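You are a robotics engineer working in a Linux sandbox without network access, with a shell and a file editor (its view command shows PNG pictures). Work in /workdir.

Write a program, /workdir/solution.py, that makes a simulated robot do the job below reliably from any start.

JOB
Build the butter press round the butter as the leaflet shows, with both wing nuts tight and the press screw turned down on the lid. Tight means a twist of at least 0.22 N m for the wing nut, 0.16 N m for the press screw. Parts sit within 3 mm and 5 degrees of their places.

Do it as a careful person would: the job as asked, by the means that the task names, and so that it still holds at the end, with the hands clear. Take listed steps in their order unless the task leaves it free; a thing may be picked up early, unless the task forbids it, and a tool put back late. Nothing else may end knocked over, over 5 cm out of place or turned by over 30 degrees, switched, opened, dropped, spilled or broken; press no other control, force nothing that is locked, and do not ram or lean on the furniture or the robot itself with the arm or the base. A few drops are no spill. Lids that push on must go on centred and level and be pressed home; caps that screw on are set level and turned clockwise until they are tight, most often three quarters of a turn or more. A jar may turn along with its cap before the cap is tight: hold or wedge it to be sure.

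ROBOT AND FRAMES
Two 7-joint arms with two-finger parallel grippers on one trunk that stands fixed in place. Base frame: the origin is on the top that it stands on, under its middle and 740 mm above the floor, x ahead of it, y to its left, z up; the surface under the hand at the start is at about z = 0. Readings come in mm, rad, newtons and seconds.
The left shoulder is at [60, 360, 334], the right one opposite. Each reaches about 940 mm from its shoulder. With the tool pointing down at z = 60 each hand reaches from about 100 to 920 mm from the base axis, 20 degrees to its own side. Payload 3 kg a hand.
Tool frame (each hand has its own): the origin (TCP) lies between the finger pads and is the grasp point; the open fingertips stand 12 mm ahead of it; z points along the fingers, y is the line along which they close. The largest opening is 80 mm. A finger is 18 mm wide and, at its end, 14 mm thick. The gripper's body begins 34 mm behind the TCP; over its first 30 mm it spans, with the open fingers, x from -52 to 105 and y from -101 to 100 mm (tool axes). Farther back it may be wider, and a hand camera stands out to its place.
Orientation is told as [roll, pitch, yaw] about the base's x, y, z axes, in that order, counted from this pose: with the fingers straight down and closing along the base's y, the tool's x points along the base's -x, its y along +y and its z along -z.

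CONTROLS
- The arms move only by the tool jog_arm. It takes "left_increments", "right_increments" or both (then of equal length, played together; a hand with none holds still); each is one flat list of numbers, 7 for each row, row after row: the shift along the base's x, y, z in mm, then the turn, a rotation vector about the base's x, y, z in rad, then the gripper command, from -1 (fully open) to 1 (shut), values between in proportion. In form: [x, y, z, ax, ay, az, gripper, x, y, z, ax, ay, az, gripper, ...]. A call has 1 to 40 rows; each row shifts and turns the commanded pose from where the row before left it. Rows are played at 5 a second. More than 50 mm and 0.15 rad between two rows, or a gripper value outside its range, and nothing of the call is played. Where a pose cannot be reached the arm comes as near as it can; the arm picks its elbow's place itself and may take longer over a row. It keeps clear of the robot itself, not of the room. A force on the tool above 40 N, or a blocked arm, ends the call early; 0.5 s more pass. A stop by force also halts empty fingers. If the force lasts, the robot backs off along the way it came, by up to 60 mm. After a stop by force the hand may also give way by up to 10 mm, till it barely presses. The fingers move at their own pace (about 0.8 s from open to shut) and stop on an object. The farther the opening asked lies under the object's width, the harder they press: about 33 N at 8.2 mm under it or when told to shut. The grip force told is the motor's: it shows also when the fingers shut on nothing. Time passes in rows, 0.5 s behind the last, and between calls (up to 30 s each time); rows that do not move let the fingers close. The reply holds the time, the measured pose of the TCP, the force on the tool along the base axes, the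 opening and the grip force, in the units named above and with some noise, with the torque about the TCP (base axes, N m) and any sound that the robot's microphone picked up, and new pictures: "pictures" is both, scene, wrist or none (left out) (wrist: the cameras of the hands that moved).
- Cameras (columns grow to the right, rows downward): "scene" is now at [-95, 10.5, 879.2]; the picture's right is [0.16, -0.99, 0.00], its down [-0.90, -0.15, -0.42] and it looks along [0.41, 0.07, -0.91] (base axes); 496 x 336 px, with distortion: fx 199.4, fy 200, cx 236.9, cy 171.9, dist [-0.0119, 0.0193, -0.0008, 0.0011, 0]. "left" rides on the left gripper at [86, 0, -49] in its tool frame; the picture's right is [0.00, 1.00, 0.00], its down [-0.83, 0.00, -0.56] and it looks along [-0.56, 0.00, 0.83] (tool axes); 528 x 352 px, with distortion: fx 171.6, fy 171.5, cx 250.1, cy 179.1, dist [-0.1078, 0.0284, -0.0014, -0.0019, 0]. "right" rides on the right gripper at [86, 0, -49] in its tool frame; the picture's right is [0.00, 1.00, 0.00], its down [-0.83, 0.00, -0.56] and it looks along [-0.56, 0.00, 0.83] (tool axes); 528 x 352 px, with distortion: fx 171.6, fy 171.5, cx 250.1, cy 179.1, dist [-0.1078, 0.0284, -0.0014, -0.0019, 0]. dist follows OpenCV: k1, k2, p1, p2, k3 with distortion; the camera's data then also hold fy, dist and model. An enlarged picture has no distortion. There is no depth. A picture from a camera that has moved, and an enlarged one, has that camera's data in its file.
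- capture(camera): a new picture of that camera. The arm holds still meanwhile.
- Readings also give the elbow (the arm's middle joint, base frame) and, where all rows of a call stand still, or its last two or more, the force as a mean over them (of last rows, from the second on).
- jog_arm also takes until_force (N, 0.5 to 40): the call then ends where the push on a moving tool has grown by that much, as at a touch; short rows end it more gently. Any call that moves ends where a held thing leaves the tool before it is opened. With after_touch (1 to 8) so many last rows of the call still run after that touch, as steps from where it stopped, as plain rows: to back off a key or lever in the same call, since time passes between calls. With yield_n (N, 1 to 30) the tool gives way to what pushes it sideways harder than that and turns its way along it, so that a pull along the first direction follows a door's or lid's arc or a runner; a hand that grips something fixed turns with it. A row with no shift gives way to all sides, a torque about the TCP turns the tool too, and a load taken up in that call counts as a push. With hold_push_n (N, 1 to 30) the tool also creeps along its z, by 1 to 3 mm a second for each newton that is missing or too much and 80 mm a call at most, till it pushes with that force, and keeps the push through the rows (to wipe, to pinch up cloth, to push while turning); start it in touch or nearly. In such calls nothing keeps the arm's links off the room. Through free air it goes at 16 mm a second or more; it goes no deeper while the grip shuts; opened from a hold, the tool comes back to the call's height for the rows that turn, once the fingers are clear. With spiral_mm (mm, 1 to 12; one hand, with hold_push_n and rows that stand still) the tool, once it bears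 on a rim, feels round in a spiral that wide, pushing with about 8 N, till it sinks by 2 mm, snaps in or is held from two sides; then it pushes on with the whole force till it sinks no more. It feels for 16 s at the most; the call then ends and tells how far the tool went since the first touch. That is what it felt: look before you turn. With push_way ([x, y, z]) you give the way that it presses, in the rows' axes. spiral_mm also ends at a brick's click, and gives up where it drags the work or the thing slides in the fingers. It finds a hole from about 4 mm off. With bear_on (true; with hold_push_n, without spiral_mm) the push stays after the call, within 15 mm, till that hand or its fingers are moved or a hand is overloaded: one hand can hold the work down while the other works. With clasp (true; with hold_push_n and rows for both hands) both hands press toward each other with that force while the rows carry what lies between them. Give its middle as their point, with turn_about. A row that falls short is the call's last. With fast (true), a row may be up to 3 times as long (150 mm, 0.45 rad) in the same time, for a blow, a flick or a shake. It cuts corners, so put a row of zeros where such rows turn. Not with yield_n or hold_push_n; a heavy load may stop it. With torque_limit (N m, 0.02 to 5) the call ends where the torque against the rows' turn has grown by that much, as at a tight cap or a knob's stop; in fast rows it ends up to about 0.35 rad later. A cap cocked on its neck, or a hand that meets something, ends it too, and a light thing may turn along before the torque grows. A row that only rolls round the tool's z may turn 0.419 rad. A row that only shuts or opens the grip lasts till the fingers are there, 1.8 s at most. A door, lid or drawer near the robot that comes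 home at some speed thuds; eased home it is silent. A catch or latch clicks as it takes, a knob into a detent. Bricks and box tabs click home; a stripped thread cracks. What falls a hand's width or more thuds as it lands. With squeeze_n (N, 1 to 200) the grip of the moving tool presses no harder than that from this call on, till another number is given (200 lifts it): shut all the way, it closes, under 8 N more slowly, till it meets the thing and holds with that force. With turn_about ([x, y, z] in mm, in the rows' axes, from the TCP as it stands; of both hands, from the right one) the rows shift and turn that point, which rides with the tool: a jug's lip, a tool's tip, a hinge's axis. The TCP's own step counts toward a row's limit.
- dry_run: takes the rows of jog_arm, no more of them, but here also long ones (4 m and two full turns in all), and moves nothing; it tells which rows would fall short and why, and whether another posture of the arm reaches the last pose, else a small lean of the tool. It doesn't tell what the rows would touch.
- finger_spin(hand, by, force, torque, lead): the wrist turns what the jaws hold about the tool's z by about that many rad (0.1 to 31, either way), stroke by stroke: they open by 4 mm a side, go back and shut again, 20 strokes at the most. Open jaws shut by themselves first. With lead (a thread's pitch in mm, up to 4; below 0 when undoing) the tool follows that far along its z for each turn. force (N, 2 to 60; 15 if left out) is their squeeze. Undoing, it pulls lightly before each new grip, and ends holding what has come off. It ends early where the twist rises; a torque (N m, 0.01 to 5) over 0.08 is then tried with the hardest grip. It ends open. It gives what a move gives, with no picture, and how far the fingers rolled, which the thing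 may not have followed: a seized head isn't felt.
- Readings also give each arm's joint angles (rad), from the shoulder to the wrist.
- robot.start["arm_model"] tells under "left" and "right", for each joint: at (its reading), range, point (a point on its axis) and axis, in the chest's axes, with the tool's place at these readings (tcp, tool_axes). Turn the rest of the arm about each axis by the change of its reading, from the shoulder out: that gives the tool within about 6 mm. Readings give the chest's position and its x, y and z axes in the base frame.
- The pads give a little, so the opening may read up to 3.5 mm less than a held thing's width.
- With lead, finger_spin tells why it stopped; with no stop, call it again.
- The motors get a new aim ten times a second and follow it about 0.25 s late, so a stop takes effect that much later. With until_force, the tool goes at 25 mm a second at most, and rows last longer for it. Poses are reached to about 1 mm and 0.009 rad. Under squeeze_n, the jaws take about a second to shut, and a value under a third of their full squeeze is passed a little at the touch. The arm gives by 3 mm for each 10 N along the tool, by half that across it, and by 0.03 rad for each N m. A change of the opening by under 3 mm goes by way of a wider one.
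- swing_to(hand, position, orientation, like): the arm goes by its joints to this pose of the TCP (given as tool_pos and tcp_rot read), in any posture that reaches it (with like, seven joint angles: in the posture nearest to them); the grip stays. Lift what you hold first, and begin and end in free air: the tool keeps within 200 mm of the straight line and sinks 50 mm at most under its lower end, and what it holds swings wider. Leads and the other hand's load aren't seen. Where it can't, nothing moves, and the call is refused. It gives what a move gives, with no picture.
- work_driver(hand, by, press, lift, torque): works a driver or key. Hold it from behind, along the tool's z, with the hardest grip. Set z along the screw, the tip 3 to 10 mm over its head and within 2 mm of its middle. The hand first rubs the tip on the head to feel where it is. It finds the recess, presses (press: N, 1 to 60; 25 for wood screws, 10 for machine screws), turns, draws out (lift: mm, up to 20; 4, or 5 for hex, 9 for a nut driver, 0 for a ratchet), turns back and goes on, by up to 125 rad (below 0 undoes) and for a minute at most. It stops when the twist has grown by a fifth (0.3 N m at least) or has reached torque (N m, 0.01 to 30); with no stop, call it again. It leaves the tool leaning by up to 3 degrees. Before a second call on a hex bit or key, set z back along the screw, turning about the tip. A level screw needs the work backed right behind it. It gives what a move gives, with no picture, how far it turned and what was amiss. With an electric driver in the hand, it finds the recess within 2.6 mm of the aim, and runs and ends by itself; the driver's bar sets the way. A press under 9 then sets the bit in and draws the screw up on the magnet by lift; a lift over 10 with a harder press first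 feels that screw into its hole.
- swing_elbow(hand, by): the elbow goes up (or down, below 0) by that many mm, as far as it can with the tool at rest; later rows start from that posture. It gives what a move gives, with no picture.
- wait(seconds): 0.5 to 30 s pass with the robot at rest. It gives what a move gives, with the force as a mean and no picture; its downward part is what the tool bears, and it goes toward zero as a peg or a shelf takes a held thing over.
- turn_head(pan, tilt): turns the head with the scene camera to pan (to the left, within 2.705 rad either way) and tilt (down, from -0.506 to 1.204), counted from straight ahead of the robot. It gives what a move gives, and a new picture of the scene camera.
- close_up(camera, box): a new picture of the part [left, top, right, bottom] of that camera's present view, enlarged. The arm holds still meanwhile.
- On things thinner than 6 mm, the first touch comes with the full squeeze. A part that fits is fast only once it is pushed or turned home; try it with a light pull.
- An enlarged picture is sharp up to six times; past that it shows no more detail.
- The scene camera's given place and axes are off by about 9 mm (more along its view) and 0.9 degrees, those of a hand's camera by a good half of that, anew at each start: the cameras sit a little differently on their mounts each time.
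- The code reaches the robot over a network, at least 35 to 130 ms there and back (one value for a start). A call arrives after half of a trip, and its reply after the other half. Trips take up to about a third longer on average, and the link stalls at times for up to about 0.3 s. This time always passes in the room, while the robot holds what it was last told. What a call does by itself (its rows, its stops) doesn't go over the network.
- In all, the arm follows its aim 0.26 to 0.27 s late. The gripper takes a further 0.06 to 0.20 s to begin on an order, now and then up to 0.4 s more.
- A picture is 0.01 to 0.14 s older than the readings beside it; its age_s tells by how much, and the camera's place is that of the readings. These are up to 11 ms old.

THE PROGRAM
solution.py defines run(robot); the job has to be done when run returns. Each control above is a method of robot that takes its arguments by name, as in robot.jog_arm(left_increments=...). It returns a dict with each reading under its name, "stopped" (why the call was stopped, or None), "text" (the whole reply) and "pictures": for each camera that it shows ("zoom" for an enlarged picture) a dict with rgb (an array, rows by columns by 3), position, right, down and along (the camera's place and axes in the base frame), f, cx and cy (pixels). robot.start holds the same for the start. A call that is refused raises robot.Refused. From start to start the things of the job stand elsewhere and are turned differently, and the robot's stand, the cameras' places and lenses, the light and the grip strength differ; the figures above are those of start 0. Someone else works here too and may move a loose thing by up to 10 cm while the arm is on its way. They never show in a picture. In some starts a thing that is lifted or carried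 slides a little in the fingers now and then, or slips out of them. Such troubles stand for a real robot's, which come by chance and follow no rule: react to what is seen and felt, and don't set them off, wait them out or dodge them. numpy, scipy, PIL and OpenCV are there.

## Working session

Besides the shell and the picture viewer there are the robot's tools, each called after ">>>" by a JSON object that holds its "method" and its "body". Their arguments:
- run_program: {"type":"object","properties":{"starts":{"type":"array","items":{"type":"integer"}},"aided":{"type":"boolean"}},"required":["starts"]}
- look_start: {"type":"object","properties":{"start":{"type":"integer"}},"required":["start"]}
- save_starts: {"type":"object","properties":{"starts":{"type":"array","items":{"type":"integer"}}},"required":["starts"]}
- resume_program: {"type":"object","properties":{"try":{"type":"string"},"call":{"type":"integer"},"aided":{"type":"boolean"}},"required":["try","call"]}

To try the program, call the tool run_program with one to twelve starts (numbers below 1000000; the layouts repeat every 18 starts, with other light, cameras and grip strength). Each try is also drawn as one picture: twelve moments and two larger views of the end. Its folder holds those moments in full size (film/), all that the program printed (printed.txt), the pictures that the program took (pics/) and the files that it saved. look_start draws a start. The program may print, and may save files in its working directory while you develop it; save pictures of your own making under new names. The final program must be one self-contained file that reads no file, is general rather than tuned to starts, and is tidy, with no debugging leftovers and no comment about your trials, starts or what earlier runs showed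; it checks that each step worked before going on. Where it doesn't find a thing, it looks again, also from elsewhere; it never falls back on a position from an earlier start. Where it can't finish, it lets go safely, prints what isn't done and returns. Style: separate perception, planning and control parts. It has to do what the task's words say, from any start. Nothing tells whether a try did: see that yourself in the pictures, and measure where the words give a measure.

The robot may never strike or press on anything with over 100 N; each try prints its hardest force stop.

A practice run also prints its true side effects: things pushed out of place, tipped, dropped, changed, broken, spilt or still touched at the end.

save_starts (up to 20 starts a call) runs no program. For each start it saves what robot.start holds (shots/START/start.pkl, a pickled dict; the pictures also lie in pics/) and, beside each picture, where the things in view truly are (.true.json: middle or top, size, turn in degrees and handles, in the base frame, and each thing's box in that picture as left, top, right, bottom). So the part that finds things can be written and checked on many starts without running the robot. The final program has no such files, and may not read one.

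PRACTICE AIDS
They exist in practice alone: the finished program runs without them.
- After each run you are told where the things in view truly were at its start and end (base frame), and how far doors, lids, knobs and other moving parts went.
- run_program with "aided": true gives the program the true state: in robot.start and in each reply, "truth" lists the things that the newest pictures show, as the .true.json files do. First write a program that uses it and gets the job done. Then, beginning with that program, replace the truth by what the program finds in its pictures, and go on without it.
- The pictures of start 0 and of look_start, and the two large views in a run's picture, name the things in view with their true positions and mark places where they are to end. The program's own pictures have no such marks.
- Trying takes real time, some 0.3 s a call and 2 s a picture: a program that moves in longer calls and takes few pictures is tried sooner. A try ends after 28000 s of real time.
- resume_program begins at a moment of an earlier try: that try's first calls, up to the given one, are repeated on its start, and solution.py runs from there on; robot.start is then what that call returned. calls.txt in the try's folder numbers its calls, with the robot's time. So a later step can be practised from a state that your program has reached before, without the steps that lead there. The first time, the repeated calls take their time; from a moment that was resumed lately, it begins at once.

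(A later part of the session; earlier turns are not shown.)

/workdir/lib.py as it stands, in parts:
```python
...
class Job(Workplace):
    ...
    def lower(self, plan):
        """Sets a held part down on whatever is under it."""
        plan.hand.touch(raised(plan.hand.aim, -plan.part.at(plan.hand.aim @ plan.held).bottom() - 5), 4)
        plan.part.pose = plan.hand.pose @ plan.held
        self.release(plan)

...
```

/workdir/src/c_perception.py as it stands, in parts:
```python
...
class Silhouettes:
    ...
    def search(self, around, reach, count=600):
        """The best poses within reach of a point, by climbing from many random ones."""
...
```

>>> {"method": "run_program", "body": {"starts": [306,307,308,309,310,311,312,313,314,315,316,317]}}

```text
start 306: the program ran to its end; ended at 327 s after 160 calls; force stops 0; side effects: none; picture: runs/045_start306/film.png
truly, at the start (base frame, mm): press board middle [291.0, 64.0, 79.0], turned -100.0 degrees; pattern plate middle [258.0, 298.0, 9.0], turned -82.0 degrees; butter block middle [237.0, 472.0, 24.0], turned -117.0 degrees; long mould side middle [409.0, 325.0, 45.0], turned -100.0 degrees; short mould end middle [471.0, -159.0, 40.0], turned -86.0 degrees; brass clamp middle [357.0, -133.0, 18.0], turned -82.0 degrees; long mould side middle [460.0, 316.0, 45.0], turned -100.0 degrees; short mould end middle [475.0, -218.0, 40.0], turned -86.0 degrees; brass clamp middle [169.0, -180.0, 18.0], turned -121.0 degrees; pressing lid middle [366.0, -233.0, 17.0], turned -74.0 degrees; crossbar middle [463.0, 74.0, 11.0], turned -81.0 degrees; wing nut middle [272.0, -255.0, 11.0], turned -57.0 degrees; wing nut middle [167.0, -255.0, 11.0], turned -70.0 degrees; press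 screw middle [479.0, -276.0, 44.0], turned -86.0 degrees; holding block middle [475.0, -218.0, 12.0], turned -86.0 degrees; grooved block middle [435.0, 320.0, 9.0], turned -100.0 degrees
truly, at the end (base frame, mm): press board middle [291.0, 64.0, 79.0], turned -100.0 degrees; pattern plate middle [169.0, 344.0, 9.0], turned -78.0 degrees; butter block middle [237.0, 472.0, 24.0], turned -117.0 degrees; long mould side middle [409.0, 325.0, 45.0], turned -100.0 degrees; short mould end middle [471.0, -159.0, 40.0], turned -86.0 degrees; brass clamp middle [357.0, -133.0, 18.0], turned -82.0 degrees; long mould side middle [460.0, 316.0, 45.0], turned -100.0 degrees; short mould end middle [475.0, -218.0, 40.0], turned -86.0 degrees; brass clamp middle [169.0, -180.0, 18.0], turned -121.0 degrees; pressing lid middle [366.0, -233.0, 17.0], turned -74.0 degrees; crossbar middle [463.0, 74.0, 11.0], turned -81.0 degrees; wing nut middle [272.0, -255.0, 11.0], turned -57.0 degrees; wing nut middle [167.0, -255.0, 11.0], turned -70.0 degrees; press screw middle [479.0, -276.0, 44.0], turned -86.0 degrees
Trouble: the plate is not where it was.
Trouble: no hand can bring the plate to its place.
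Trouble: no hand can bring the plate to its place.
Trouble: no hand can bring the plate to its place.
Trouble: no hand can bring the plate to its place.
Trouble: no hand can bring the plate to its place.
Not finished: no hand can bring the plate to its place. Not fitted: plate, butter, side, side, end, end, clamp, clamp, lid, crossbar, nut, nut, screw.

start 307: the program ran to its end; ended at 1089 s after 572 calls; force stops 0; side effects: none; picture: runs/045_start307/film.png
truly, at the start (base frame, mm): press board middle [292.0, 46.0, 79.0], turned -82.0 degrees; pattern plate middle [327.0, 257.0, 9.0], turned -110.0 degrees; butter block middle [295.0, 459.0, 24.0], turned -84.0 degrees; long mould side middle [419.0, 395.0, 45.0], turned -95.0 degrees; short mould end middle [444.0, -122.0, 40.0], turned -80.0 degrees; brass clamp middle [280.0, -141.0, 18.0], turned -92.0 degrees; long mould side middle [471.0, 391.0, 45.0], turned -95.0 degrees; short mould end middle [454.0, -181.0, 40.0], turned -80.0 degrees; brass clamp middle [234.0, -178.0, 18.0], turned -98.0 degrees; pressing lid middle [346.0, -229.0, 17.0], turned -85.0 degrees; crossbar middle [496.0, 72.0, 11.0], turned -90.0 degrees; wing nut middle [148.0, -194.0, 11.0], turned -110.0 degrees; wing nut middle [366.0, -328.0, 11.0], turned -74.0 degrees; press screw middle [464.0, -239.0, 44.0], turned -80.0 degrees; leaflet middle [638.0, 70.0, 133.0], turned -90.0 degrees; holding block middle [454.0, -181.0, 12.0], turned -80.0 degrees
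truly, at the end (base frame, mm): press board middle [292.0, 45.0, 79.0], turned -81.0 degrees; pattern plate middle [291.0, 46.0, 31.0], turned 99.0 degrees; butter block middle [293.0, 46.0, 60.0], turned 98.0 degrees; long mould side middle [258.0, 41.0, 55.0], turned -81.0 degrees; short mould end middle [284.0, 101.0, 60.0], turned -82.0 degrees; brass clamp middle [282.0, 114.0, 82.0], turned 98.0 degrees; long mould side middle [326.0, 51.0, 55.0], turned 98.0 degrees; short mould end middle [300.0, -10.0, 60.0], turned -82.0 degrees; brass clamp middle [303.0, -24.0, 82.0], turned -82.0 degrees; pressing lid middle [293.0, 46.0, 97.0], turned -82.0 degrees; crossbar middle [292.0, 45.0, 137.0], turned -82.0 degrees; wing nut middle [276.0, 152.0, 157.0], turned -108.0 degrees; wing nut middle [308.0, -61.0, 157.0], turned -59.0 degrees; press screw middle [292.0, 45.0, 150.0], turned -79.0 degrees
Trouble: the fingers did not get the plate.
The press is built, and the nuts and the screw are tight.

start 308: the program ran to its end; ended at 1102 s after 561 calls; force stops 0; side effects: none; picture: runs/045_start308/film.png
truly, at the start (base frame, mm): press board middle [278.0, 52.0, 79.0], turned -89.0 degrees; pattern plate middle [270.0, 290.0, 9.0], turned -98.0 degrees; butter block middle [241.0, 462.0, 24.0], turned -66.0 degrees; long mould side middle [415.0, 376.0, 45.0], turned -99.0 degrees; short mould end middle [470.0, -197.0, 40.0], turned -65.0 degrees; brass clamp middle [345.0, -125.0, 18.0], turned -82.0 degrees; long mould side middle [466.0, 368.0, 45.0], turned -99.0 degrees; short mould end middle [495.0, -252.0, 40.0], turned -65.0 degrees; brass clamp middle [185.0, -158.0, 18.0], turned -64.0 degrees; pressing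 lid middle [353.0, -243.0, 17.0], turned -97.0 degrees; crossbar middle [432.0, 101.0, 11.0], turned -68.0 degrees; wing nut middle [186.0, -235.0, 11.0], turned -86.0 degrees; wing nut middle [328.0, -360.0, 11.0], turned -83.0 degrees; press screw middle [519.0, -305.0, 44.0], turned -65.0 degrees; holding block middle [495.0, -252.0, 12.0], turned -65.0 degrees; leaflet middle [638.0, 70.0, 133.0], turned -90.0 degrees
truly, at the end (base frame, mm): press board middle [277.0, 51.0, 79.0], turned -89.0 degrees; long mould side middle [243.0, 51.0, 55.0], turned -89.0 degrees; short mould end middle [278.0, -5.0, 60.0], turned -89.0 degrees; brass clamp middle [277.0, 121.0, 82.0], turned -89.0 degrees; long mould side middle [312.0, 51.0, 55.0], turned 91.0 degrees; short mould end middle [277.0, 107.0, 60.0], turned 91.0 degrees; brass clamp middle [279.0, -19.0, 82.0], turned -89.0 degrees; pressing lid middle [278.0, 52.0, 97.0], turned -89.0 degrees; crossbar middle [278.0, 51.0, 137.0], turned -89.0 degrees; wing nut middle [276.0, 159.0, 157.0], turned -72.0 degrees; wing nut middle [278.0, -57.0, 157.0], turned -70.0 degrees; press screw middle [278.0, 51.0, 150.0], turned -43.0 degrees
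The press is built, and the nuts and the screw are tight.

start 309: the program ran to its end; ended at 1127 s after 608 calls; force stops 0; side effects: none; picture: runs/045_start309/film.png
truly, at the start (base frame, mm): press board middle [322.0, 84.0, 79.0], turned -92.0 degrees; pattern plate middle [196.0, 185.0, 9.0], turned -91.0 degrees; butter block middle [276.0, 466.0, 24.0], turned -86.0 degrees; long mould side middle [417.0, 386.0, 45.0], turned -111.0 degrees; short mould end middle [450.0, -156.0, 40.0], turned -92.0 degrees; brass clamp middle [179.0, -101.0, 18.0], turned -78.0 degrees; long mould side middle [465.0, 367.0, 45.0], turned -111.0 degrees; short mould end middle [448.0, -216.0, 40.0], turned -92.0 degrees; brass clamp middle [188.0, -186.0, 18.0], turned -55.0 degrees; pressing lid middle [329.0, -291.0, 17.0], turned -104.0 degrees; crossbar middle [493.0, 60.0, 11.0], turned -91.0 degrees; wing nut middle [196.0, -260.0, 11.0], turned -119.0 degrees; wing nut middle [249.0, -316.0, 11.0], turned -79.0 degrees; press screw middle [447.0, -274.0, 44.0], turned -92.0 degrees; leaflet middle [629.0, 13.0, 133.0], turned -89.0 degrees; grooved block middle [441.0, 376.0, 9.0], turned -111.0 degrees
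truly, at the end (base frame, mm): press board middle [323.0, 84.0, 79.0], turned -92.0 degrees; long mould side middle [288.0, 86.0, 55.0], turned -93.0 degrees; short mould end middle [320.0, 28.0, 60.0], turned -93.0 degrees; brass clamp middle [326.0, 154.0, 82.0], turned -93.0 degrees; long mould side middle [357.0, 82.0, 55.0], turned 87.0 degrees; short mould end middle [326.0, 140.0, 60.0], turned -93.0 degrees; brass clamp middle [319.0, 14.0, 82.0], turned -93.0 degrees; pressing lid middle [324.0, 84.0, 97.0], turned -93.0 degrees; crossbar middle [324.0, 84.0, 137.0], turned -92.0 degrees; wing nut middle [327.0, 192.0, 157.0], turned -119.0 degrees; wing nut middle [318.0, -24.0, 157.0], turned -72.0 degrees; press screw middle [324.0, 84.0, 150.0], turned -88.0 degrees
Trouble: the fingers met something beside the plate.
The press is built, and the nuts and the screw are tight.

start 310: the program ran to its end; ended at 1062 s after 558 calls; force stops 0; side effects: none; picture: runs/045_start310/film.png
truly, at the start (base frame, mm): press board middle [317.0, 53.0, 79.0], turned -104.0 degrees; pattern plate middle [203.0, 275.0, 9.0], turned -60.0 degrees; butter block middle [276.0, 444.0, 24.0], turned -110.0 degrees; long mould side middle [429.0, 356.0, 45.0], turned -107.0 degrees; short mould end middle [480.0, -132.0, 40.0], turned -91.0 degrees; brass clamp middle [359.0, -124.0, 18.0], turned -102.0 degrees; long mould side middle [479.0, 342.0, 45.0], turned -107.0 degrees; short mould end middle [479.0, -192.0, 40.0], turned -91.0 degrees; brass clamp middle [209.0, -150.0, 18.0], turned -75.0 degrees; pressing lid middle [332.0, -251.0, 17.0], turned -92.0 degrees; crossbar middle [469.0, 56.0, 11.0], turned -82.0 degrees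; wing nut middle [229.0, -249.0, 11.0], turned -112.0 degrees; wing nut middle [181.0, -220.0, 11.0], turned -116.0 degrees; press screw middle [479.0, -250.0, 44.0], turned -91.0 degrees; leaflet middle [638.0, 70.0, 133.0], turned -90.0 degrees; holding block middle [479.0, -192.0, 12.0], turned -91.0 degrees
truly, at the end (base frame, mm): press board middle [317.0, 52.0, 79.0], turned -105.0 degrees; long mould side middle [285.0, 61.0, 55.0], turned -105.0 degrees; short mould end middle [332.0, 107.0, 60.0], turned -105.0 degrees; brass clamp middle [300.0, -17.0, 82.0], turned -105.0 degrees; long mould side middle [351.0, 43.0, 55.0], turned 75.0 degrees; short mould end middle [303.0, -3.0, 60.0], turned -105.0 degrees; brass clamp middle [336.0, 120.0, 82.0], turned 74.0 degrees; pressing lid middle [318.0, 53.0, 97.0], turned -105.0 degrees; crossbar middle [318.0, 51.0, 137.0], turned -105.0 degrees; wing nut middle [290.0, -53.0, 157.0], turned -87.0 degrees; wing nut middle [345.0, 156.0, 157.0], turned -87.0 degrees; press screw middle [318.0, 51.0, 150.0], turned -100.0 degrees
The press is built, and the nuts and the screw are tight.

start 311: the program ran to its end; ended at 1147 s after 602 calls; force stops 0; side effects: none; picture: runs/045_start311/film.png
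truly, at the start (base frame, mm): press board middle [309.0, 49.0, 79.0], turned -75.0 degrees; pattern plate middle [319.0, 280.0, 9.0], turned -92.0 degrees; butter block middle [275.0, 438.0, 24.0], turned -127.0 degrees; long mould side middle [427.0, 372.0, 45.0], turned -79.0 degrees; short mould end middle [473.0, -170.0, 40.0], turned -99.0 degrees; brass clamp middle [259.0, -121.0, 18.0], turned -84.0 degrees; long mould side middle [478.0, 381.0, 45.0], turned -79.0 degrees; short mould end middle [463.0, -229.0, 40.0], turned -99.0 degrees; brass clamp middle [290.0, -185.0, 18.0], turned -95.0 degrees; pressing lid middle [325.0, -303.0, 17.0], turned -76.0 degrees; crossbar middle [462.0, 98.0, 11.0], turned -83.0 degrees; wing nut middle [201.0, -203.0, 11.0], turned -86.0 degrees; wing nut middle [215.0, -337.0, 11.0], turned -104.0 degrees; press screw middle [454.0, -286.0, 44.0], turned -99.0 degrees; leaflet middle [633.0, 65.0, 133.0], turned -90.0 degrees; holding block middle [463.0, -229.0, 12.0], turned -99.0 degrees
truly, at the end (base frame, mm): press board middle [308.0, 48.0, 79.0], turned -76.0 degrees; pattern plate middle [308.0, 48.0, 31.0], turned -76.0 degrees; long mould side middle [342.0, 56.0, 55.0], turned 104.0 degrees; short mould end middle [294.0, 103.0, 60.0], turned -76.0 degrees; brass clamp middle [291.0, 116.0, 82.0], turned 104.0 degrees; long mould side middle [275.0, 40.0, 55.0], turned -76.0 degrees; short mould end middle [322.0, -6.0, 60.0], turned -76.0 degrees; brass clamp middle [326.0, -19.0, 82.0], turned -76.0 degrees; pressing lid middle [309.0, 48.0, 97.0], turned -76.0 degrees; crossbar middle [308.0, 48.0, 137.0], turned -76.0 degrees; wing nut middle [335.0, -56.0, 157.0], turned -100.0 degrees; wing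 nut middle [281.0, 153.0, 157.0], turned -60.0 degrees; press screw middle [308.0, 48.0, 150.0], turned -115.0 degrees
Trouble: the clamp has shifted in the fingers.
Trouble: the lid is not where it was.
The press is built, and the nuts and the screw are tight.

start 312: the program ran to its end; ended at 1143 s after 568 calls; force stops 0; side effects: none; picture: runs/045_start312/film.png
truly, at the start (base frame, mm): press board middle [309.0, 47.0, 79.0], turned -103.0 degrees; pattern plate middle [275.0, 315.0, 9.0], turned -112.0 degrees; butter block middle [280.0, 465.0, 24.0], turned -99.0 degrees; long mould side middle [404.0, 392.0, 45.0], turned -96.0 degrees; short mould end middle [449.0, -144.0, 40.0], turned -95.0 degrees; brass clamp middle [273.0, -125.0, 18.0], turned -95.0 degrees; long mould side middle [456.0, 387.0, 45.0], turned -96.0 degrees; short mould end middle [444.0, -204.0, 40.0], turned -95.0 degrees; brass clamp middle [250.0, -164.0, 18.0], turned -90.0 degrees; pressing lid middle [343.0, -242.0, 17.0], turned -84.0 degrees; crossbar middle [462.0, 57.0, 11.0], turned -95.0 degrees; wing nut middle [140.0, -168.0, 11.0], turned -127.0 degrees; wing nut middle [390.0, -337.0, 11.0], turned -93.0 degrees; press screw middle [439.0, -262.0, 44.0], turned -95.0 degrees; leaflet middle [622.0, -7.0, 133.0], turned -87.0 degrees; grooved block middle [430.0, 389.0, 9.0], turned -96.0 degrees
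truly, at the end (base frame, mm): press board middle [308.0, 46.0, 79.0], turned -103.0 degrees; long mould side middle [275.0, 54.0, 55.0], turned -103.0 degrees; short mould end middle [321.0, 101.0, 60.0], turned -103.0 degrees; brass clamp middle [324.0, 115.0, 82.0], turned 77.0 degrees; long mould side middle [342.0, 39.0, 55.0], turned 77.0 degrees; short mould end middle [296.0, -9.0, 60.0], turned -103.0 degrees; brass clamp middle [292.0, -22.0, 82.0], turned -103.0 degrees; pressing lid middle [309.0, 46.0, 97.0], turned -102.0 degrees; crossbar middle [308.0, 47.0, 137.0], turned -103.0 degrees; wing nut middle [332.0, 152.0, 157.0], turned -82.0 degrees; wing nut middle [285.0, -59.0, 157.0], turned -86.0 degrees; press screw middle [308.0, 47.0, 150.0], turned -98.0 degrees
The press is built, and the nuts and the screw are tight.

start 313: the program ran to its end; ended at 1244 s after 650 calls; force stops 0; side effects: none; picture: runs/045_start313/film.png
truly, at the start (base frame, mm): press board middle [338.0, 33.0, 79.0], turned -90.0 degrees; pattern plate middle [157.0, 219.0, 9.0], turned -126.0 degrees; butter block middle [230.0, 475.0, 24.0], turned -98.0 degrees; long mould side middle [421.0, 366.0, 45.0], turned -64.0 degrees; short mould end middle [473.0, -176.0, 40.0], turned -107.0 degrees; brass clamp middle [170.0, -48.0, 18.0], turned -61.0 degrees; long mould side middle [468.0, 389.0, 45.0], turned -64.0 degrees; short mould end middle [455.0, -233.0, 40.0], turned -107.0 degrees; brass clamp middle [223.0, -140.0, 18.0], turned -93.0 degrees; pressing lid middle [332.0, -206.0, 17.0], turned -101.0 degrees; crossbar middle [475.0, 35.0, 11.0], turned -94.0 degrees; wing nut middle [145.0, -147.0, 11.0], turned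 -95.0 degrees; wing nut middle [245.0, -358.0, 11.0], turned -73.0 degrees; press screw middle [438.0, -289.0, 44.0], turned -107.0 degrees; holding block middle [455.0, -233.0, 12.0], turned -107.0 degrees; grooved block middle [444.0, 377.0, 9.0], turned -64.0 degrees
truly, at the end (base frame, mm): press board middle [337.0, 32.0, 79.0], turned -90.0 degrees; long mould side middle [372.0, 31.0, 55.0], turned 90.0 degrees; short mould end middle [337.0, -25.0, 60.0], turned -91.0 degrees; brass clamp middle [338.0, -39.0, 82.0], turned -91.0 degrees; long mould side middle [303.0, 32.0, 55.0], turned -90.0 degrees; short mould end middle [338.0, 88.0, 60.0], turned -91.0 degrees; brass clamp middle [339.0, 102.0, 82.0], turned -91.0 degrees; pressing lid middle [338.0, 31.0, 97.0], turned -91.0 degrees; crossbar middle [338.0, 31.0, 137.0], turned -90.0 degrees; wing nut middle [337.0, -76.0, 157.0], turned -66.0 degrees; wing nut middle [338.0, 140.0, 157.0], turned -69.0 degrees; press screw middle [338.0, 31.0, 150.0], turned -84.0 degrees
Trouble: the fingers met something beside the crossbar.
The press is built, and the nuts and the screw are tight.

start 314: the program ran to its end; ended at 1138 s after 576 calls; force stops 0; side effects: none; picture: runs/045_start314/film.png
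truly, at the start (base frame, mm): press board middle [328.0, 74.0, 79.0], turned -94.0 degrees; pattern plate middle [159.0, 188.0, 9.0], turned -97.0 degrees; butter block middle [320.0, 437.0, 24.0], turned -69.0 degrees; long mould side middle [437.0, 345.0, 45.0], turned -86.0 degrees; short mould end middle [453.0, -177.0, 40.0], turned -87.0 degrees; brass clamp middle [191.0, -117.0, 18.0], turned -70.0 degrees; long mould side middle [489.0, 349.0, 45.0], turned -86.0 degrees; short mould end middle [457.0, -237.0, 40.0], turned -87.0 degrees; brass clamp middle [330.0, -115.0, 18.0], turned -101.0 degrees; pressing lid middle [334.0, -201.0, 17.0], turned -93.0 degrees; crossbar middle [476.0, -2.0, 11.0], turned -77.0 degrees; wing nut middle [144.0, -248.0, 11.0], turned -66.0 degrees; wing nut middle [244.0, -320.0, 11.0], turned -121.0 degrees; press screw middle [461.0, -295.0, 44.0], turned -87.0 degrees; grooved block middle [463.0, 347.0, 9.0], turned -86.0 degrees; leaflet middle [638.0, 70.0, 133.0], turned -90.0 degrees
truly, at the end (base frame, mm): press board middle [328.0, 74.0, 79.0], turned -94.0 degrees; long mould side middle [362.0, 72.0, 55.0], turned 86.0 degrees; short mould end middle [332.0, 130.0, 60.0], turned -94.0 degrees; brass clamp middle [334.0, 145.0, 82.0], turned -94.0 degrees; long mould side middle [294.0, 76.0, 55.0], turned -94.0 degrees; short mould end middle [324.0, 17.0, 60.0], turned -94.0 degrees; brass clamp middle [323.0, 4.0, 82.0], turned -94.0 degrees; pressing lid middle [329.0, 74.0, 97.0], turned -94.0 degrees; crossbar middle [328.0, 74.0, 137.0], turned -95.0 degrees; wing nut middle [320.0, -34.0, 157.0], turned -75.0 degrees; wing nut middle [336.0, 182.0, 157.0], turned -123.0 degrees; press screw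 middle [328.0, 74.0, 150.0], turned -87.0 degrees
The press is built, and the nuts and the screw are tight.

start 315: the program ran to its end; ended at 1336 s after 689 calls; force stops 0; side effects: none; picture: runs/045_start315/film.png
truly, at the start (base frame, mm): press board middle [328.0, 64.0, 79.0], turned -84.0 degrees; pattern plate middle [269.0, 327.0, 9.0], turned -116.0 degrees; butter block middle [255.0, 477.0, 24.0], turned -112.0 degrees; long mould side middle [435.0, 385.0, 45.0], turned -61.0 degrees; short mould end middle [463.0, -197.0, 40.0], turned -78.0 degrees; brass clamp middle [180.0, -98.0, 18.0], turned -88.0 degrees; long mould side middle [481.0, 410.0, 45.0], turned -61.0 degrees; short mould end middle [476.0, -255.0, 40.0], turned -78.0 degrees; brass clamp middle [341.0, -195.0, 18.0], turned -83.0 degrees; pressing lid middle [353.0, -286.0, 17.0], turned -91.0 degrees; crossbar middle [477.0, -3.0, 11.0], turned -98.0 degrees; wing nut middle [217.0, -234.0, 11.0], turned -103.0 degrees; wing nut middle [276.0, -277.0, 11.0], turned -102.0 degrees; press screw middle [488.0, -312.0, 44.0], turned -78.0 degrees; grooved block middle [458.0, 398.0, 9.0], turned -61.0 degrees; holding block middle [476.0, -255.0, 12.0], turned -78.0 degrees
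truly, at the end (base frame, mm): press board middle [329.0, 64.0, 79.0], turned -84.0 degrees; long mould side middle [363.0, 67.0, 55.0], turned 96.0 degrees; short mould end middle [335.0, 7.0, 60.0], turned -84.0 degrees; brass clamp middle [320.0, 133.0, 82.0], turned -84.0 degrees; long mould side middle [294.0, 59.0, 55.0], turned -84.0 degrees; short mould end middle [322.0, 119.0, 60.0], turned -84.0 degrees; brass clamp middle [337.0, -6.0, 82.0], turned -84.0 degrees; pressing lid middle [329.0, 64.0, 97.0], turned -84.0 degrees; crossbar middle [329.0, 63.0, 137.0], turned -84.0 degrees; wing nut middle [317.0, 171.0, 157.0], turned -61.0 degrees; wing nut middle [340.0, -44.0, 157.0], turned -62.0 degrees; press screw middle [329.0, 63.0, 150.0], turned -74.0 degrees
Trouble: the hand met something on its way.
Trouble: the hand met something on its way.
Trouble: the nut has shifted in the fingers.
The press is built, and the nuts and the screw are tight.

start 316: the program ran to its end; ended at 1244 s after 652 calls; force stops 0; side effects: none; picture: runs/045_start316/film.png
truly, at the start (base frame, mm): press board middle [315.0, 60.0, 79.0], turned -98.0 degrees; pattern plate middle [155.0, 179.0, 9.0], turned -78.0 degrees; butter block middle [289.0, 459.0, 24.0], turned -116.0 degrees; long mould side middle [425.0, 355.0, 45.0], turned -82.0 degrees; short mould end middle [461.0, -193.0, 40.0], turned -95.0 degrees; brass clamp middle [354.0, -124.0, 18.0], turned -109.0 degrees; long mould side middle [476.0, 362.0, 45.0], turned -82.0 degrees; short mould end middle [456.0, -253.0, 40.0], turned -95.0 degrees; brass clamp middle [224.0, -131.0, 18.0], turned -104.0 degrees; pressing lid middle [336.0, -286.0, 17.0], turned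 -98.0 degrees; crossbar middle [473.0, 9.0, 11.0], turned -96.0 degrees; wing nut middle [187.0, -265.0, 11.0], turned -59.0 degrees; wing nut middle [234.0, -273.0, 11.0], turned -104.0 degrees; press screw middle [450.0, -310.0, 44.0], turned -95.0 degrees; leaflet middle [638.0, 70.0, 133.0], turned -90.0 degrees; grooved block middle [450.0, 358.0, 9.0], turned -82.0 degrees
truly, at the end (base frame, mm): press board middle [314.0, 60.0, 79.0], turned -99.0 degrees; butter block middle [314.0, 59.0, 60.0], turned 81.0 degrees; long mould side middle [349.0, 55.0, 55.0], turned 81.0 degrees; short mould end middle [323.0, 116.0, 60.0], turned -99.0 degrees; brass clamp middle [304.0, -10.0, 82.0], turned -99.0 degrees; long mould side middle [280.0, 65.0, 55.0], turned -99.0 degrees; short mould end middle [306.0, 4.0, 60.0], turned -99.0 degrees; brass clamp middle [325.0, 129.0, 82.0], turned 81.0 degrees; pressing lid middle [314.0, 60.0, 97.0], turned -99.0 degrees; crossbar middle [314.0, 59.0, 137.0], turned -99.0 degrees; wing nut middle [298.0, -47.0, 157.0], turned -35.0 degrees; wing nut middle [331.0, 167.0, 157.0], turned -78.0 degrees; press screw middle [314.0, 59.0, 150.0], turned -94.0 degrees
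Trouble: the butter has shifted in the fingers.
Trouble: the part slipped out of the fingers.
Trouble: the lid is not where it was.
The press is built, and the nuts and the screw are tight.

start 317: the program ran to its end; ended at 1306 s after 690 calls; force stops 0; side effects: none; picture: runs/045_start317/film.png
truly, at the start (base frame, mm): press board middle [312.0, 38.0, 79.0], turned -88.0 degrees; pattern plate middle [162.0, 231.0, 9.0], turned -111.0 degrees; butter block middle [245.0, 459.0, 24.0], turned -78.0 degrees; long mould side middle [427.0, 370.0, 45.0], turned -72.0 degrees; short mould end middle [461.0, -213.0, 40.0], turned -87.0 degrees; brass clamp middle [277.0, -131.0, 18.0], turned -90.0 degrees; long mould side middle [477.0, 386.0, 45.0], turned -72.0 degrees; short mould end middle [464.0, -273.0, 40.0], turned -87.0 degrees; brass clamp middle [312.0, -192.0, 18.0], turned -90.0 degrees; pressing lid middle [338.0, -288.0, 17.0], turned -93.0 degrees; crossbar middle [464.0, 110.0, 11.0], turned -92.0 degrees; wing nut middle [211.0, -275.0, 11.0], turned -102.0 degrees; wing nut middle [271.0, -340.0, 11.0], turned -86.0 degrees; press screw middle [467.0, -331.0, 44.0], turned -87.0 degrees; holding block middle [464.0, -273.0, 12.0], turned -87.0 degrees; leaflet middle [638.0, 70.0, 133.0], turned -90.0 degrees
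truly, at the end (base frame, mm): press board middle [311.0, 38.0, 79.0], turned -88.0 degrees; long mould side middle [346.0, 39.0, 55.0], turned 92.0 degrees; short mould end middle [314.0, -18.0, 60.0], turned -88.0 degrees; brass clamp middle [309.0, 108.0, 82.0], turned -88.0 degrees; long mould side middle [277.0, 36.0, 55.0], turned -88.0 degrees; short mould end middle [309.0, 95.0, 60.0], turned -88.0 degrees; brass clamp middle [314.0, -33.0, 82.0], turned -89.0 degrees; pressing lid middle [312.0, 39.0, 97.0], turned -88.0 degrees; crossbar middle [311.0, 38.0, 137.0], turned -88.0 degrees; wing nut middle [308.0, 146.0, 157.0], turned 24.0 degrees; wing nut middle [315.0, -70.0, 157.0], turned -70.0 degrees; press screw middle [311.0, 38.0, 150.0], turned 137.0 degrees
Trouble: the part slipped out of the fingers.
The press is built, and the nuts and the screw are tight.
```

View /workdir/runs/045_start306/film.png

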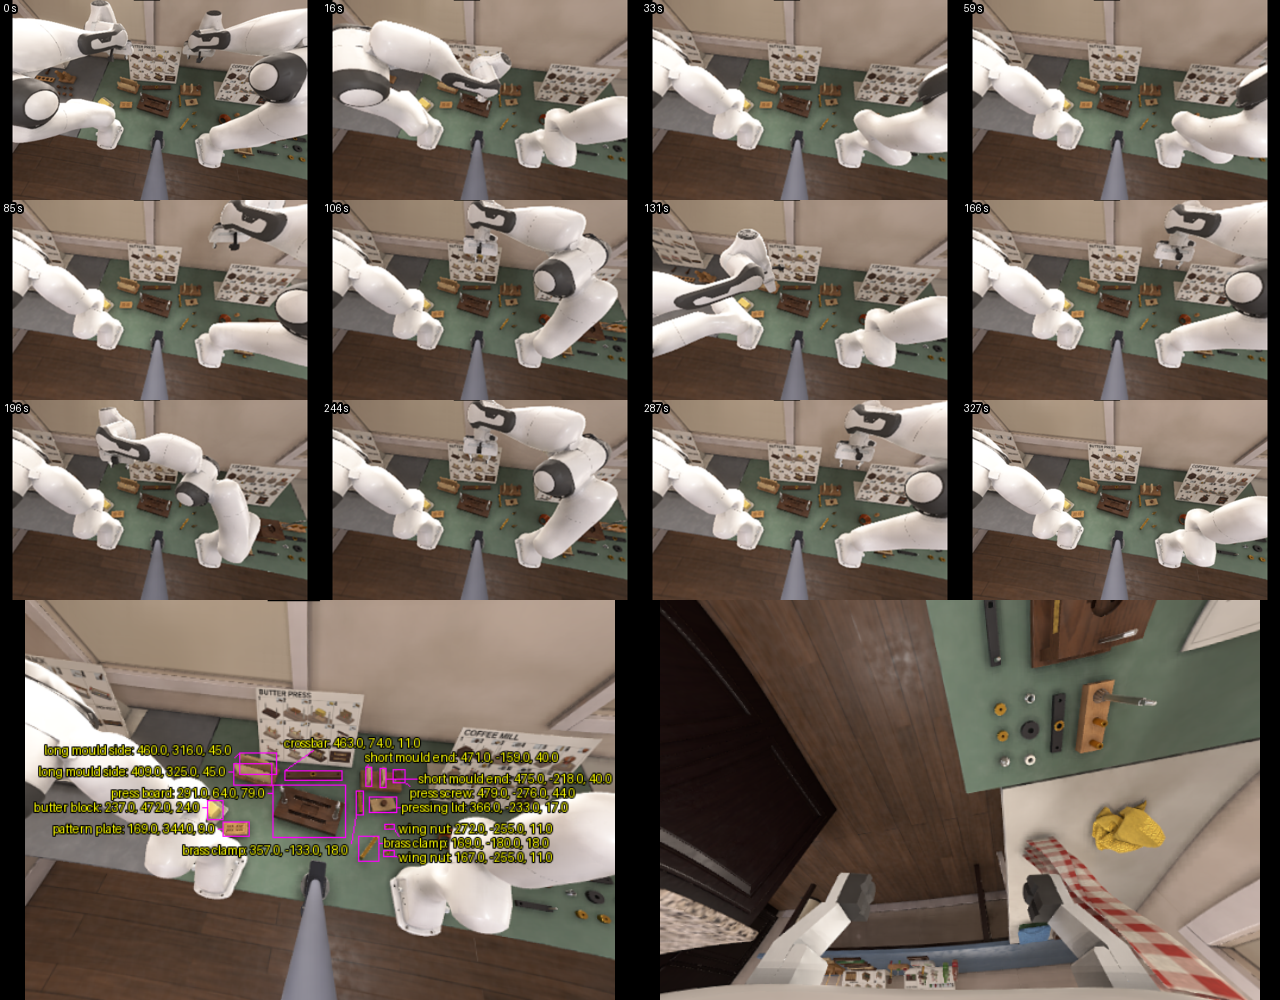

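View /workdir/runs/045_start317/film.png

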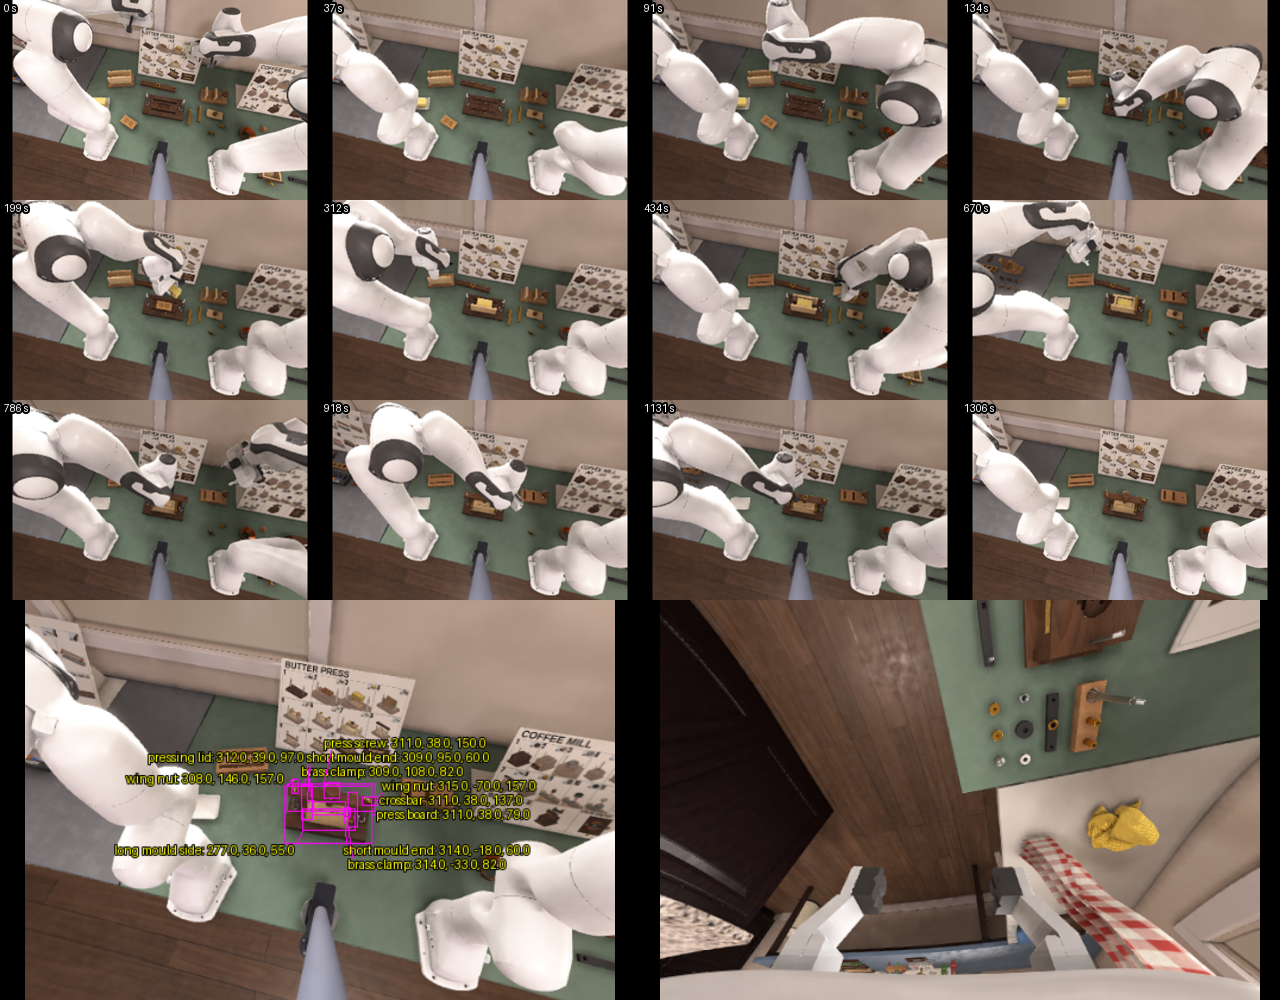

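```bash
cd /workdir && cat scenes.py; cat allplan; cat drops.py | head -60; ls tp* tl*
```

```text
from t3 import *
def scene_of(s):
    T=truth_scene(s); th=truth_things(T); N=lambda n:[t for t in th if t.name==n]
    for t in th:
        if t.name=='side': pass
    a,b=N('side'); mid=(a.pose[:3,3]+b.pose[:3,3])/2
    if not N('rack'): th.append(Thing('rack',KINDS['rack'].shape,shift(*mid[:2])@turn(z=heading(a.pose)),KINDS['rack']))
    e=min(N('end'),key=lambda t:t.pose[1,3])
    if not N('block'): th.append(Thing('block',KINDS['block'].shape,shift(*e.pose[:2,3])@turn(z=heading(e.pose)),KINDS['block']))
    th+=[] if N('dish') else [Thing('dish',KINDS['dish'].shape,shift(z=-4)@N('butter')[0].pose,KINDS['dish'])]
    L=[t for t in T if t['name']=='leaflet'] or [dict(centre=[638,70],yaw=-90)]
    th.append(Thing('leaflet',Shape().solid((0,60),span(212),(0,300)),shift(*L[0]['centre'][:2])@turn(z=np.radians(L[0]['yaw']+90))@shift(-97.5)@turn(y=LEAFLET_LEAN)))
    old=pickle.load(open('/workdir/tmp/scene3.pkl','rb'))[0]
    th+=[t for t in old if not t.kind and t.name!='dish' and t.pose[1,3]<-430 and not(t.pose[0,3]<140 and t.pose[1,3]>-440)]
    th.sort(key=lambda t:t.name!='board')
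    return th+[TRUNK,WALL]
class H:
    def __init__(s,side,st):
        s.side=side; s.arm=Arm(st['arm_model'][side],np.array(st['chest position'])); s.sign=1 if side=='left' else -1

def hands_of(s):
    st=pickle.load(open(f'/workdir/shots/{s}/start.pkl','rb')); return [H(h,st) for h in('left','right')]
#!/bin/bash
cd /workdir; python build.py; export OMP_NUM_THREADS=1
a=("$@"); [ $# = 0 ] && a=($(seq 0 17)); h=$(( (${#a[@]}+1)/2 ))
(timeout 570 python t2.py ${a[@]:0:$h} > tmp/o1.txt 2>&1 & timeout 570 python t2.py ${a[@]:$h} > tmp/o2.txt 2>&1; wait); cat tmp/o1.txt tmp/o2.txt | sed 's/\. / /g; s/\.\]/]/g; s/\[ /[/g; s/ tilt0.00//; s/ sk0.00//; s/ off0//; s/ n[0-9]* / /; s/ w[0-9]* / /' | awk '/^start/{printf "\n%s:",$2;next}{printf " |%s",$0}' | sed 's/  */ /g'
from dv import *
import glob,re
def drop_cases(pattern='031_*'):
    out=[]
    for d in sorted(glob.glob('/workdir/runs/'+pattern)):
        shots,recs=load(d+'/views.pkl')
        for l in open(d+'/log.txt'):
            if ' DROP ' in l:
                name=l.split()[3]; br=[np.array(x.split(),float) for x in re.findall(r'\[([^\]]*)\]',l)]
                rest=l.rsplit(']',1)[1].split(); nums=[int(x[1:]) for x in rest[2:]]
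                rec=[r for r in recs if r[0]=='DROP' and r[1]==nums[0]][0]
                views=[View(shots[n]['pic'],Thing('m',None,shots[n]['mount']),[Thing('f',visible_hand(shots[n]['width']),shots[n]['pose'])]) for n in nums]
                scene=rec[2][:-1]
                for t in scene:
                    if t.kind: t.kind=KINDS[t.name]; t.shape=t.kind.shape
                out.append(dict(id=d.split('start')[1]+':'+str(nums[0]),name=name,at=br[0],centre=br[2],yaw=float(rest[0]),tilt=float(rest[1]),views=views,scene=scene))
    return out
def crop(v,p,r,size=260):
    c=v.project(np.array(p,float)); h=r*v.focal/norm(v.eye-p)
    M=np.array([[size/2/h,0,size/2-c[0]*size/2/h],[0,size/2/h,size/2-c[1]*size/2/h]])
    return cv2.warpAffine(((v.image[...,::-1]/255).clip(0,1)**.75*255).astype(np.uint8),M,(size,size),flags=cv2.INTER_CUBIC),M
tl.py
tl2
tl2.py
tl3.py
tp
tp.py
```

```bash
cd /workdir && cat t2.py; cat t3.py | head -30; python - <<'E'
import glob,re
# mover statistics from the dev logs
n=0
for f in sorted(glob.glob('/workdir/runs/*/log.txt')):
    for l in open(f):
        if 'MOVED' in l or 'mover' in l.lower(): 
            n+=1
            if n<15: print(f.split('/')[3],l.strip()[:170])
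print(n)
E
grep -n "def \|truth" dev.py | head -40
```

```text
from scenes import *
import sys
np.set_printoptions(precision=0,suppress=True,linewidth=200)
def show(tag,p,t0):
    print(f'  {tag} {p.part.name} {p.part.pose[:2,3]}->{p.goal[:2,3]} {p.hand.side[0]} c{p.cost:.1f} off{np.hypot(*p.grasp[:2,3]):.0f} tilt{lean(p.grasp):.2f} w{p.grip.width} room{p.route.room:.2f} n{len(p.route.poses)} {time.time()-t0:.0f}s',flush=True)
first=lambda S: next(itertools.chain.from_iterable(S),None)
for s in map(int,sys.argv[1:]):
    scene=scene_of(s); hands=hands_of(s); B=scene[0]; print('start',s); T0=time.time()
    for n,step in STEPS.items():
        if n=='butter':
            bs=STEPS['crossbar']; bar=[t for t in scene if t.name=='crossbar'][0]; later=[Thing('mould',MOULD,B.pose)]
            for _ in range(3):
                t0=time.time(); P=Planner(bs,bs.seats,hands,scene)
                if next(P.within(scene+later).fittings([bar],EASY),None): break
                p=first([P.detours(bar,later),P.detours(bar)])
                if not p: print('  NO PARK'); break
                show('drag' if p.grip.drags else 'CARRY',p,t0); bar.pose=p.goal
        seats=list(step.seats); tries=0
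        while seats:
            t0=time.time(); parts=[t for t in scene if t.name==n]; P=Planner(step,seats,hands,scene)
            p=first(P.searches(parts,tries<3))
            if p and not p.step and tries<5:
                tries+=1; show('PINCH' if p.grip.slants else 'drag' if p.grip.drags else 'CARRY',p,t0); p.part.pose=p.goal; continue
            if not p: print('  NONE',n,[t.pose[:2,3] for t in parts],int(time.time()-t0)); part,goal=parts[0],B.pose@seats[0]
            else:
                part,goal=p.part,p.goal
                if p.cost>7 or time.time()-t0>8: show('fit',p,t0)
            scene.remove(part); B.shape=B.shape.joined(part.shape,inverse(B.pose)@goal)
            seats.pop(int(np.argmin([norm((B.pose@x-goal)[:3,3]) for x in seats])))
    print('  total',int(time.time()-T0))
from dv import *
import json,glob
def truth_scene(s):
    T={}
    for f in glob.glob(f'/workdir/shots/{s}/pics/*.true.json'):
        for t in json.load(open(f))['things']: T[(t['name'],tuple(t['centre']))]=t
    return list(T.values())
def top(things,title=''):
    im=np.full((330,500,3),255,np.uint8)
    for t in things:
        for lo,hi in t.shape.hull_boxes():
            P=apply(t.pose,[(lo[0],lo[1],lo[2]),(hi[0],lo[1],lo[2]),(hi[0],hi[1],lo[2]),(lo[0],hi[1],lo[2])])
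            cv2.polylines(im,[(np.c_[(580-P[:,1])*.47,(680-P[:,0])*.47]*16).astype(np.int32)],True,{'crossbar':(0,0,255),'leaflet':(255,0,0),'nut':(0,140,0)}.get(t.name,(0,0,0)),1,cv2.LINE_AA,4)
    cv2.putText(im,title,(5,18),0,.6,(0,0,0)); return im
if __name__=='__main__':
    ims=[]
    for s in range(18):
        T=truth_scene(s); th=truth_things(T)
        L=[t for t in T if t['name']=='leaflet']
        for t in L: th.append(Thing('leaflet',Shape().solid(span(210),span(96.5),(0,1)),shift(*t['centre'][:2])@turn(z=np.radians(t['yaw']))))
        print(s,[n for n in KINDS if sum(t.name==n for t in th)!=COUNTS.get(n,1)],len(L),end='; ')
        ims.append(top(th+[TRUNK],str(s)))
    mont(ims,'tmp/a.png',4,.85)
0
5:_log, _views, _state = [], [], dict(calls=0, clock=0, truth=None, job=None)
7:def _fmt(a):
10:        c = [t for t in _state['truth'] or [] if NAMES.get(t['name']) == a.name]
20:def note(*a):
28:def _logged_look(self, points):
30:    _shots[v.number] = dict(pic=_state['pic'], hand=self.side, pose=self.pose, width=self.width, mount=self.mount.pose, truth=_state['truth'])
34:    def __init__(s, robot): s._r, s.start, s.Refused = robot, robot.start, robot.Refused
35:    def __getattr__(s, name):
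37:        def call(**k):
45:                if r.get('truth'): _state['truth'] = r['truth']
48:def checkpoint(job):
56:    def persistent_id(s, o): return o.__name__ if isinstance(o, type) and _CLASSES.get(o.__name__) is o else None
57:    def reducer_override(s, o):
61:    def persistent_load(s, n): return _CLASSES[n]
62:def _dump(o, f):
64:def load(f):
66:def run(robot):
```

```bash
cd /workdir && python - <<'E'
import glob,re,numpy as np
seen=set()
for f in sorted(glob.glob('/workdir/runs/*/log.txt')):
    st=f.split('/')[3].split('start')[1]
    found={}; last=None; tr=0
    for l in open(f):
        m=re.search(r' (found|refound|close look|locate) .*?<(\w+) \[(\S+) (\S+) (\S+)\] (\S+)',l)
        if 'TROUBLE' in l: tr=l.split('TROUBLE')[1].split('[')[0].strip()
        if ' plan ' in l: 
            w=l.split(); last=w[3]; 
            if w[5]!='fit': found.pop(w[3],None)
            tr=0
        if not m: continue
        k,n=m.group(1),m.group(2); p=np.array([float(m.group(i)) for i in (3,4,6)])
        if k=='found': found.setdefault(n,[]).append(p)
        if k in('refound','locate') and tr and n==last and n in found and ('where it was' in tr or 'did not get' in tr or 'met something beside' in tr) and st not in seen:
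            q=min(found[n],key=lambda q:np.hypot(*(q-p)[:2])); d=p-q; seen.add(st)
            print(f"{st}:{n} {q[0]:.0f},{q[1]:.0f} d={np.hypot(*d[:2]):.0f} dir={np.degrees(np.arctan2(d[1],d[0])):.0f} rot={(d[2]+90)%180-90:.0f}",end=' | ')
E
```

```text
Traceback (most recent call last):
  File "<stdin>", line 14, in <module>
ValueError: could not convert string to float: '93.5>'
```

```bash
cd /workdir && python - <<'E'
import glob,re,numpy as np
seen=set()
for f in sorted(glob.glob('/workdir/runs/*/log.txt')):
    st=f.split('/')[3].split('start')[1]
    found={}; last=None; tr=0
    for l in open(f):
        m=re.search(r' (found|refound|close look|locate) .*?<(\w+) \[(\S+) (\S+) (\S+)\] ([-\d.]+)',l)
        if 'TROUBLE' in l: tr=l.split('TROUBLE')[1].split('[')[0].strip()
        if ' plan ' in l: 
            w=l.split(); last=w[3]; tr=0
        if not m: continue
        k,n=m.group(1),m.group(2); p=np.array([float(m.group(i)) for i in (3,4,6)])
        if k in('found','close look'): found.setdefault(n,[]).append(p)
        if k in('refound','locate') and tr and n==last and n in found and ('where it was' in tr or 'did not get' in tr or 'met something beside' in tr) and st not in seen:
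            q=min(found[n],key=lambda q:np.hypot(*(q-p)[:2])); d=p-q
            if np.hypot(*d[:2])>12:
                seen.add(st)
                print(f"{st}:{n} {q[0]:.0f},{q[1]:.0f} d={np.hypot(*d[:2]):.0f} dir={np.degrees(np.arctan2(d[1],d[0])):.0f} rot={(d[2]+90)%180-90:.0f}",end=' | ')
print(len(seen))
E
```

```text
Traceback (most recent call last):
  File "<stdin>", line 10, in <module>
IndexError: list index out of range
```

```bash
cd /workdir && cat > tmp/mv.py <<'E'
import glob,re,numpy as np
seen=set()
for f in sorted(glob.glob('/workdir/runs/*/log.txt')):
    st=f.split('/')[3].split('start')[1]
    found={}; last=None; tr=0
    for l in open(f):
        m=re.search(r' (found|refound|close look|locate) .*?<(\w+) \[(\S+) (\S+) (\S+)\] ([-\d.]+)',l)
        if 'TROUBLE' in l: tr=l.split('TROUBLE')[1].split('[')[0].strip()
        w=l.split()
        if len(w)>4 and w[2]=='plan': last=w[3]; tr=0
        if not m: continue
        k,n=m.group(1),m.group(2); p=np.array([float(m.group(i)) for i in (3,4,6)])
        if k in('found','close look'): found.setdefault(n,[]).append(p)
        if k in('refound','locate') and tr and n==last and n in found and ('where it was' in tr or 'did not get' in tr or 'met something beside' in tr) and st not in seen:
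            q=min(found[n],key=lambda q:np.hypot(*(q-p)[:2])); d=p-q
            if np.hypot(*d[:2])>12:
                seen.add(st)
                print(f"{st}:{n} {q[0]:.0f},{q[1]:.0f} d={np.hypot(*d[:2]):.0f} dir={np.degrees(np.arctan2(d[1],d[0])):.0f} rot={(d[2]+90)%180-90:.0f}",end=' | ')
print(len(seen))
E
python tmp/mv.py
```

```text
1:plate 328,257 d=73 dir=88 rot=-0 | 7:plate 157,218 d=20 dir=-95 rot=-4 | 102:lid 326,-250 d=43 dir=10 rot=0 | 105:crossbar 458,144 d=54 dir=-169 rot=2 | 106:lid 357,-318 d=99 dir=-154 rot=-5 | 109:nut 366,-327 d=78 dir=155 rot=10 | 116:plate 160,188 d=65 dir=-96 rot=0 | 129:crossbar 149,133 d=52 dir=-111 rot=1 | 114:nut 389,-338 d=73 dir=8 rot=13 | 120:plate 215,288 d=94 dir=-117 rot=-0 | 113:crossbar 445,179 d=52 dir=-159 rot=-0 | 119:clamp 277,-131 d=33 dir=-178 rot=2 | 122:crossbar 470,-12 d=66 dir=140 rot=5 | 9:clamp 342,-194 d=62 dir=91 rot=-46 | 131:crossbar 463,98 d=78 dir=139 rot=-1 | 144:nut 168,-255 d=58 dir=-89 rot=25 | 148:plate 203,275 d=71 dir=125 rot=-0 | 157:crossbar 492,35 d=53 dir=142 rot=7 | 160:plate 242,287 d=96 dir=31 rot=1 | 161:crossbar 245,-107 d=91 dir=158 rot=0 | 164:plate 269,291 d=95 dir=-174 rot=2 | 172:plate 154,178 d=97 dir=60 rot=7 | 174:lid 312,-251 d=67 dir=109 rot=5 | 176:plate 179,279 d=22 dir=17 rot=3 | 4:nut 228,-249 d=79 dir=-133 rot=36 | 25
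```

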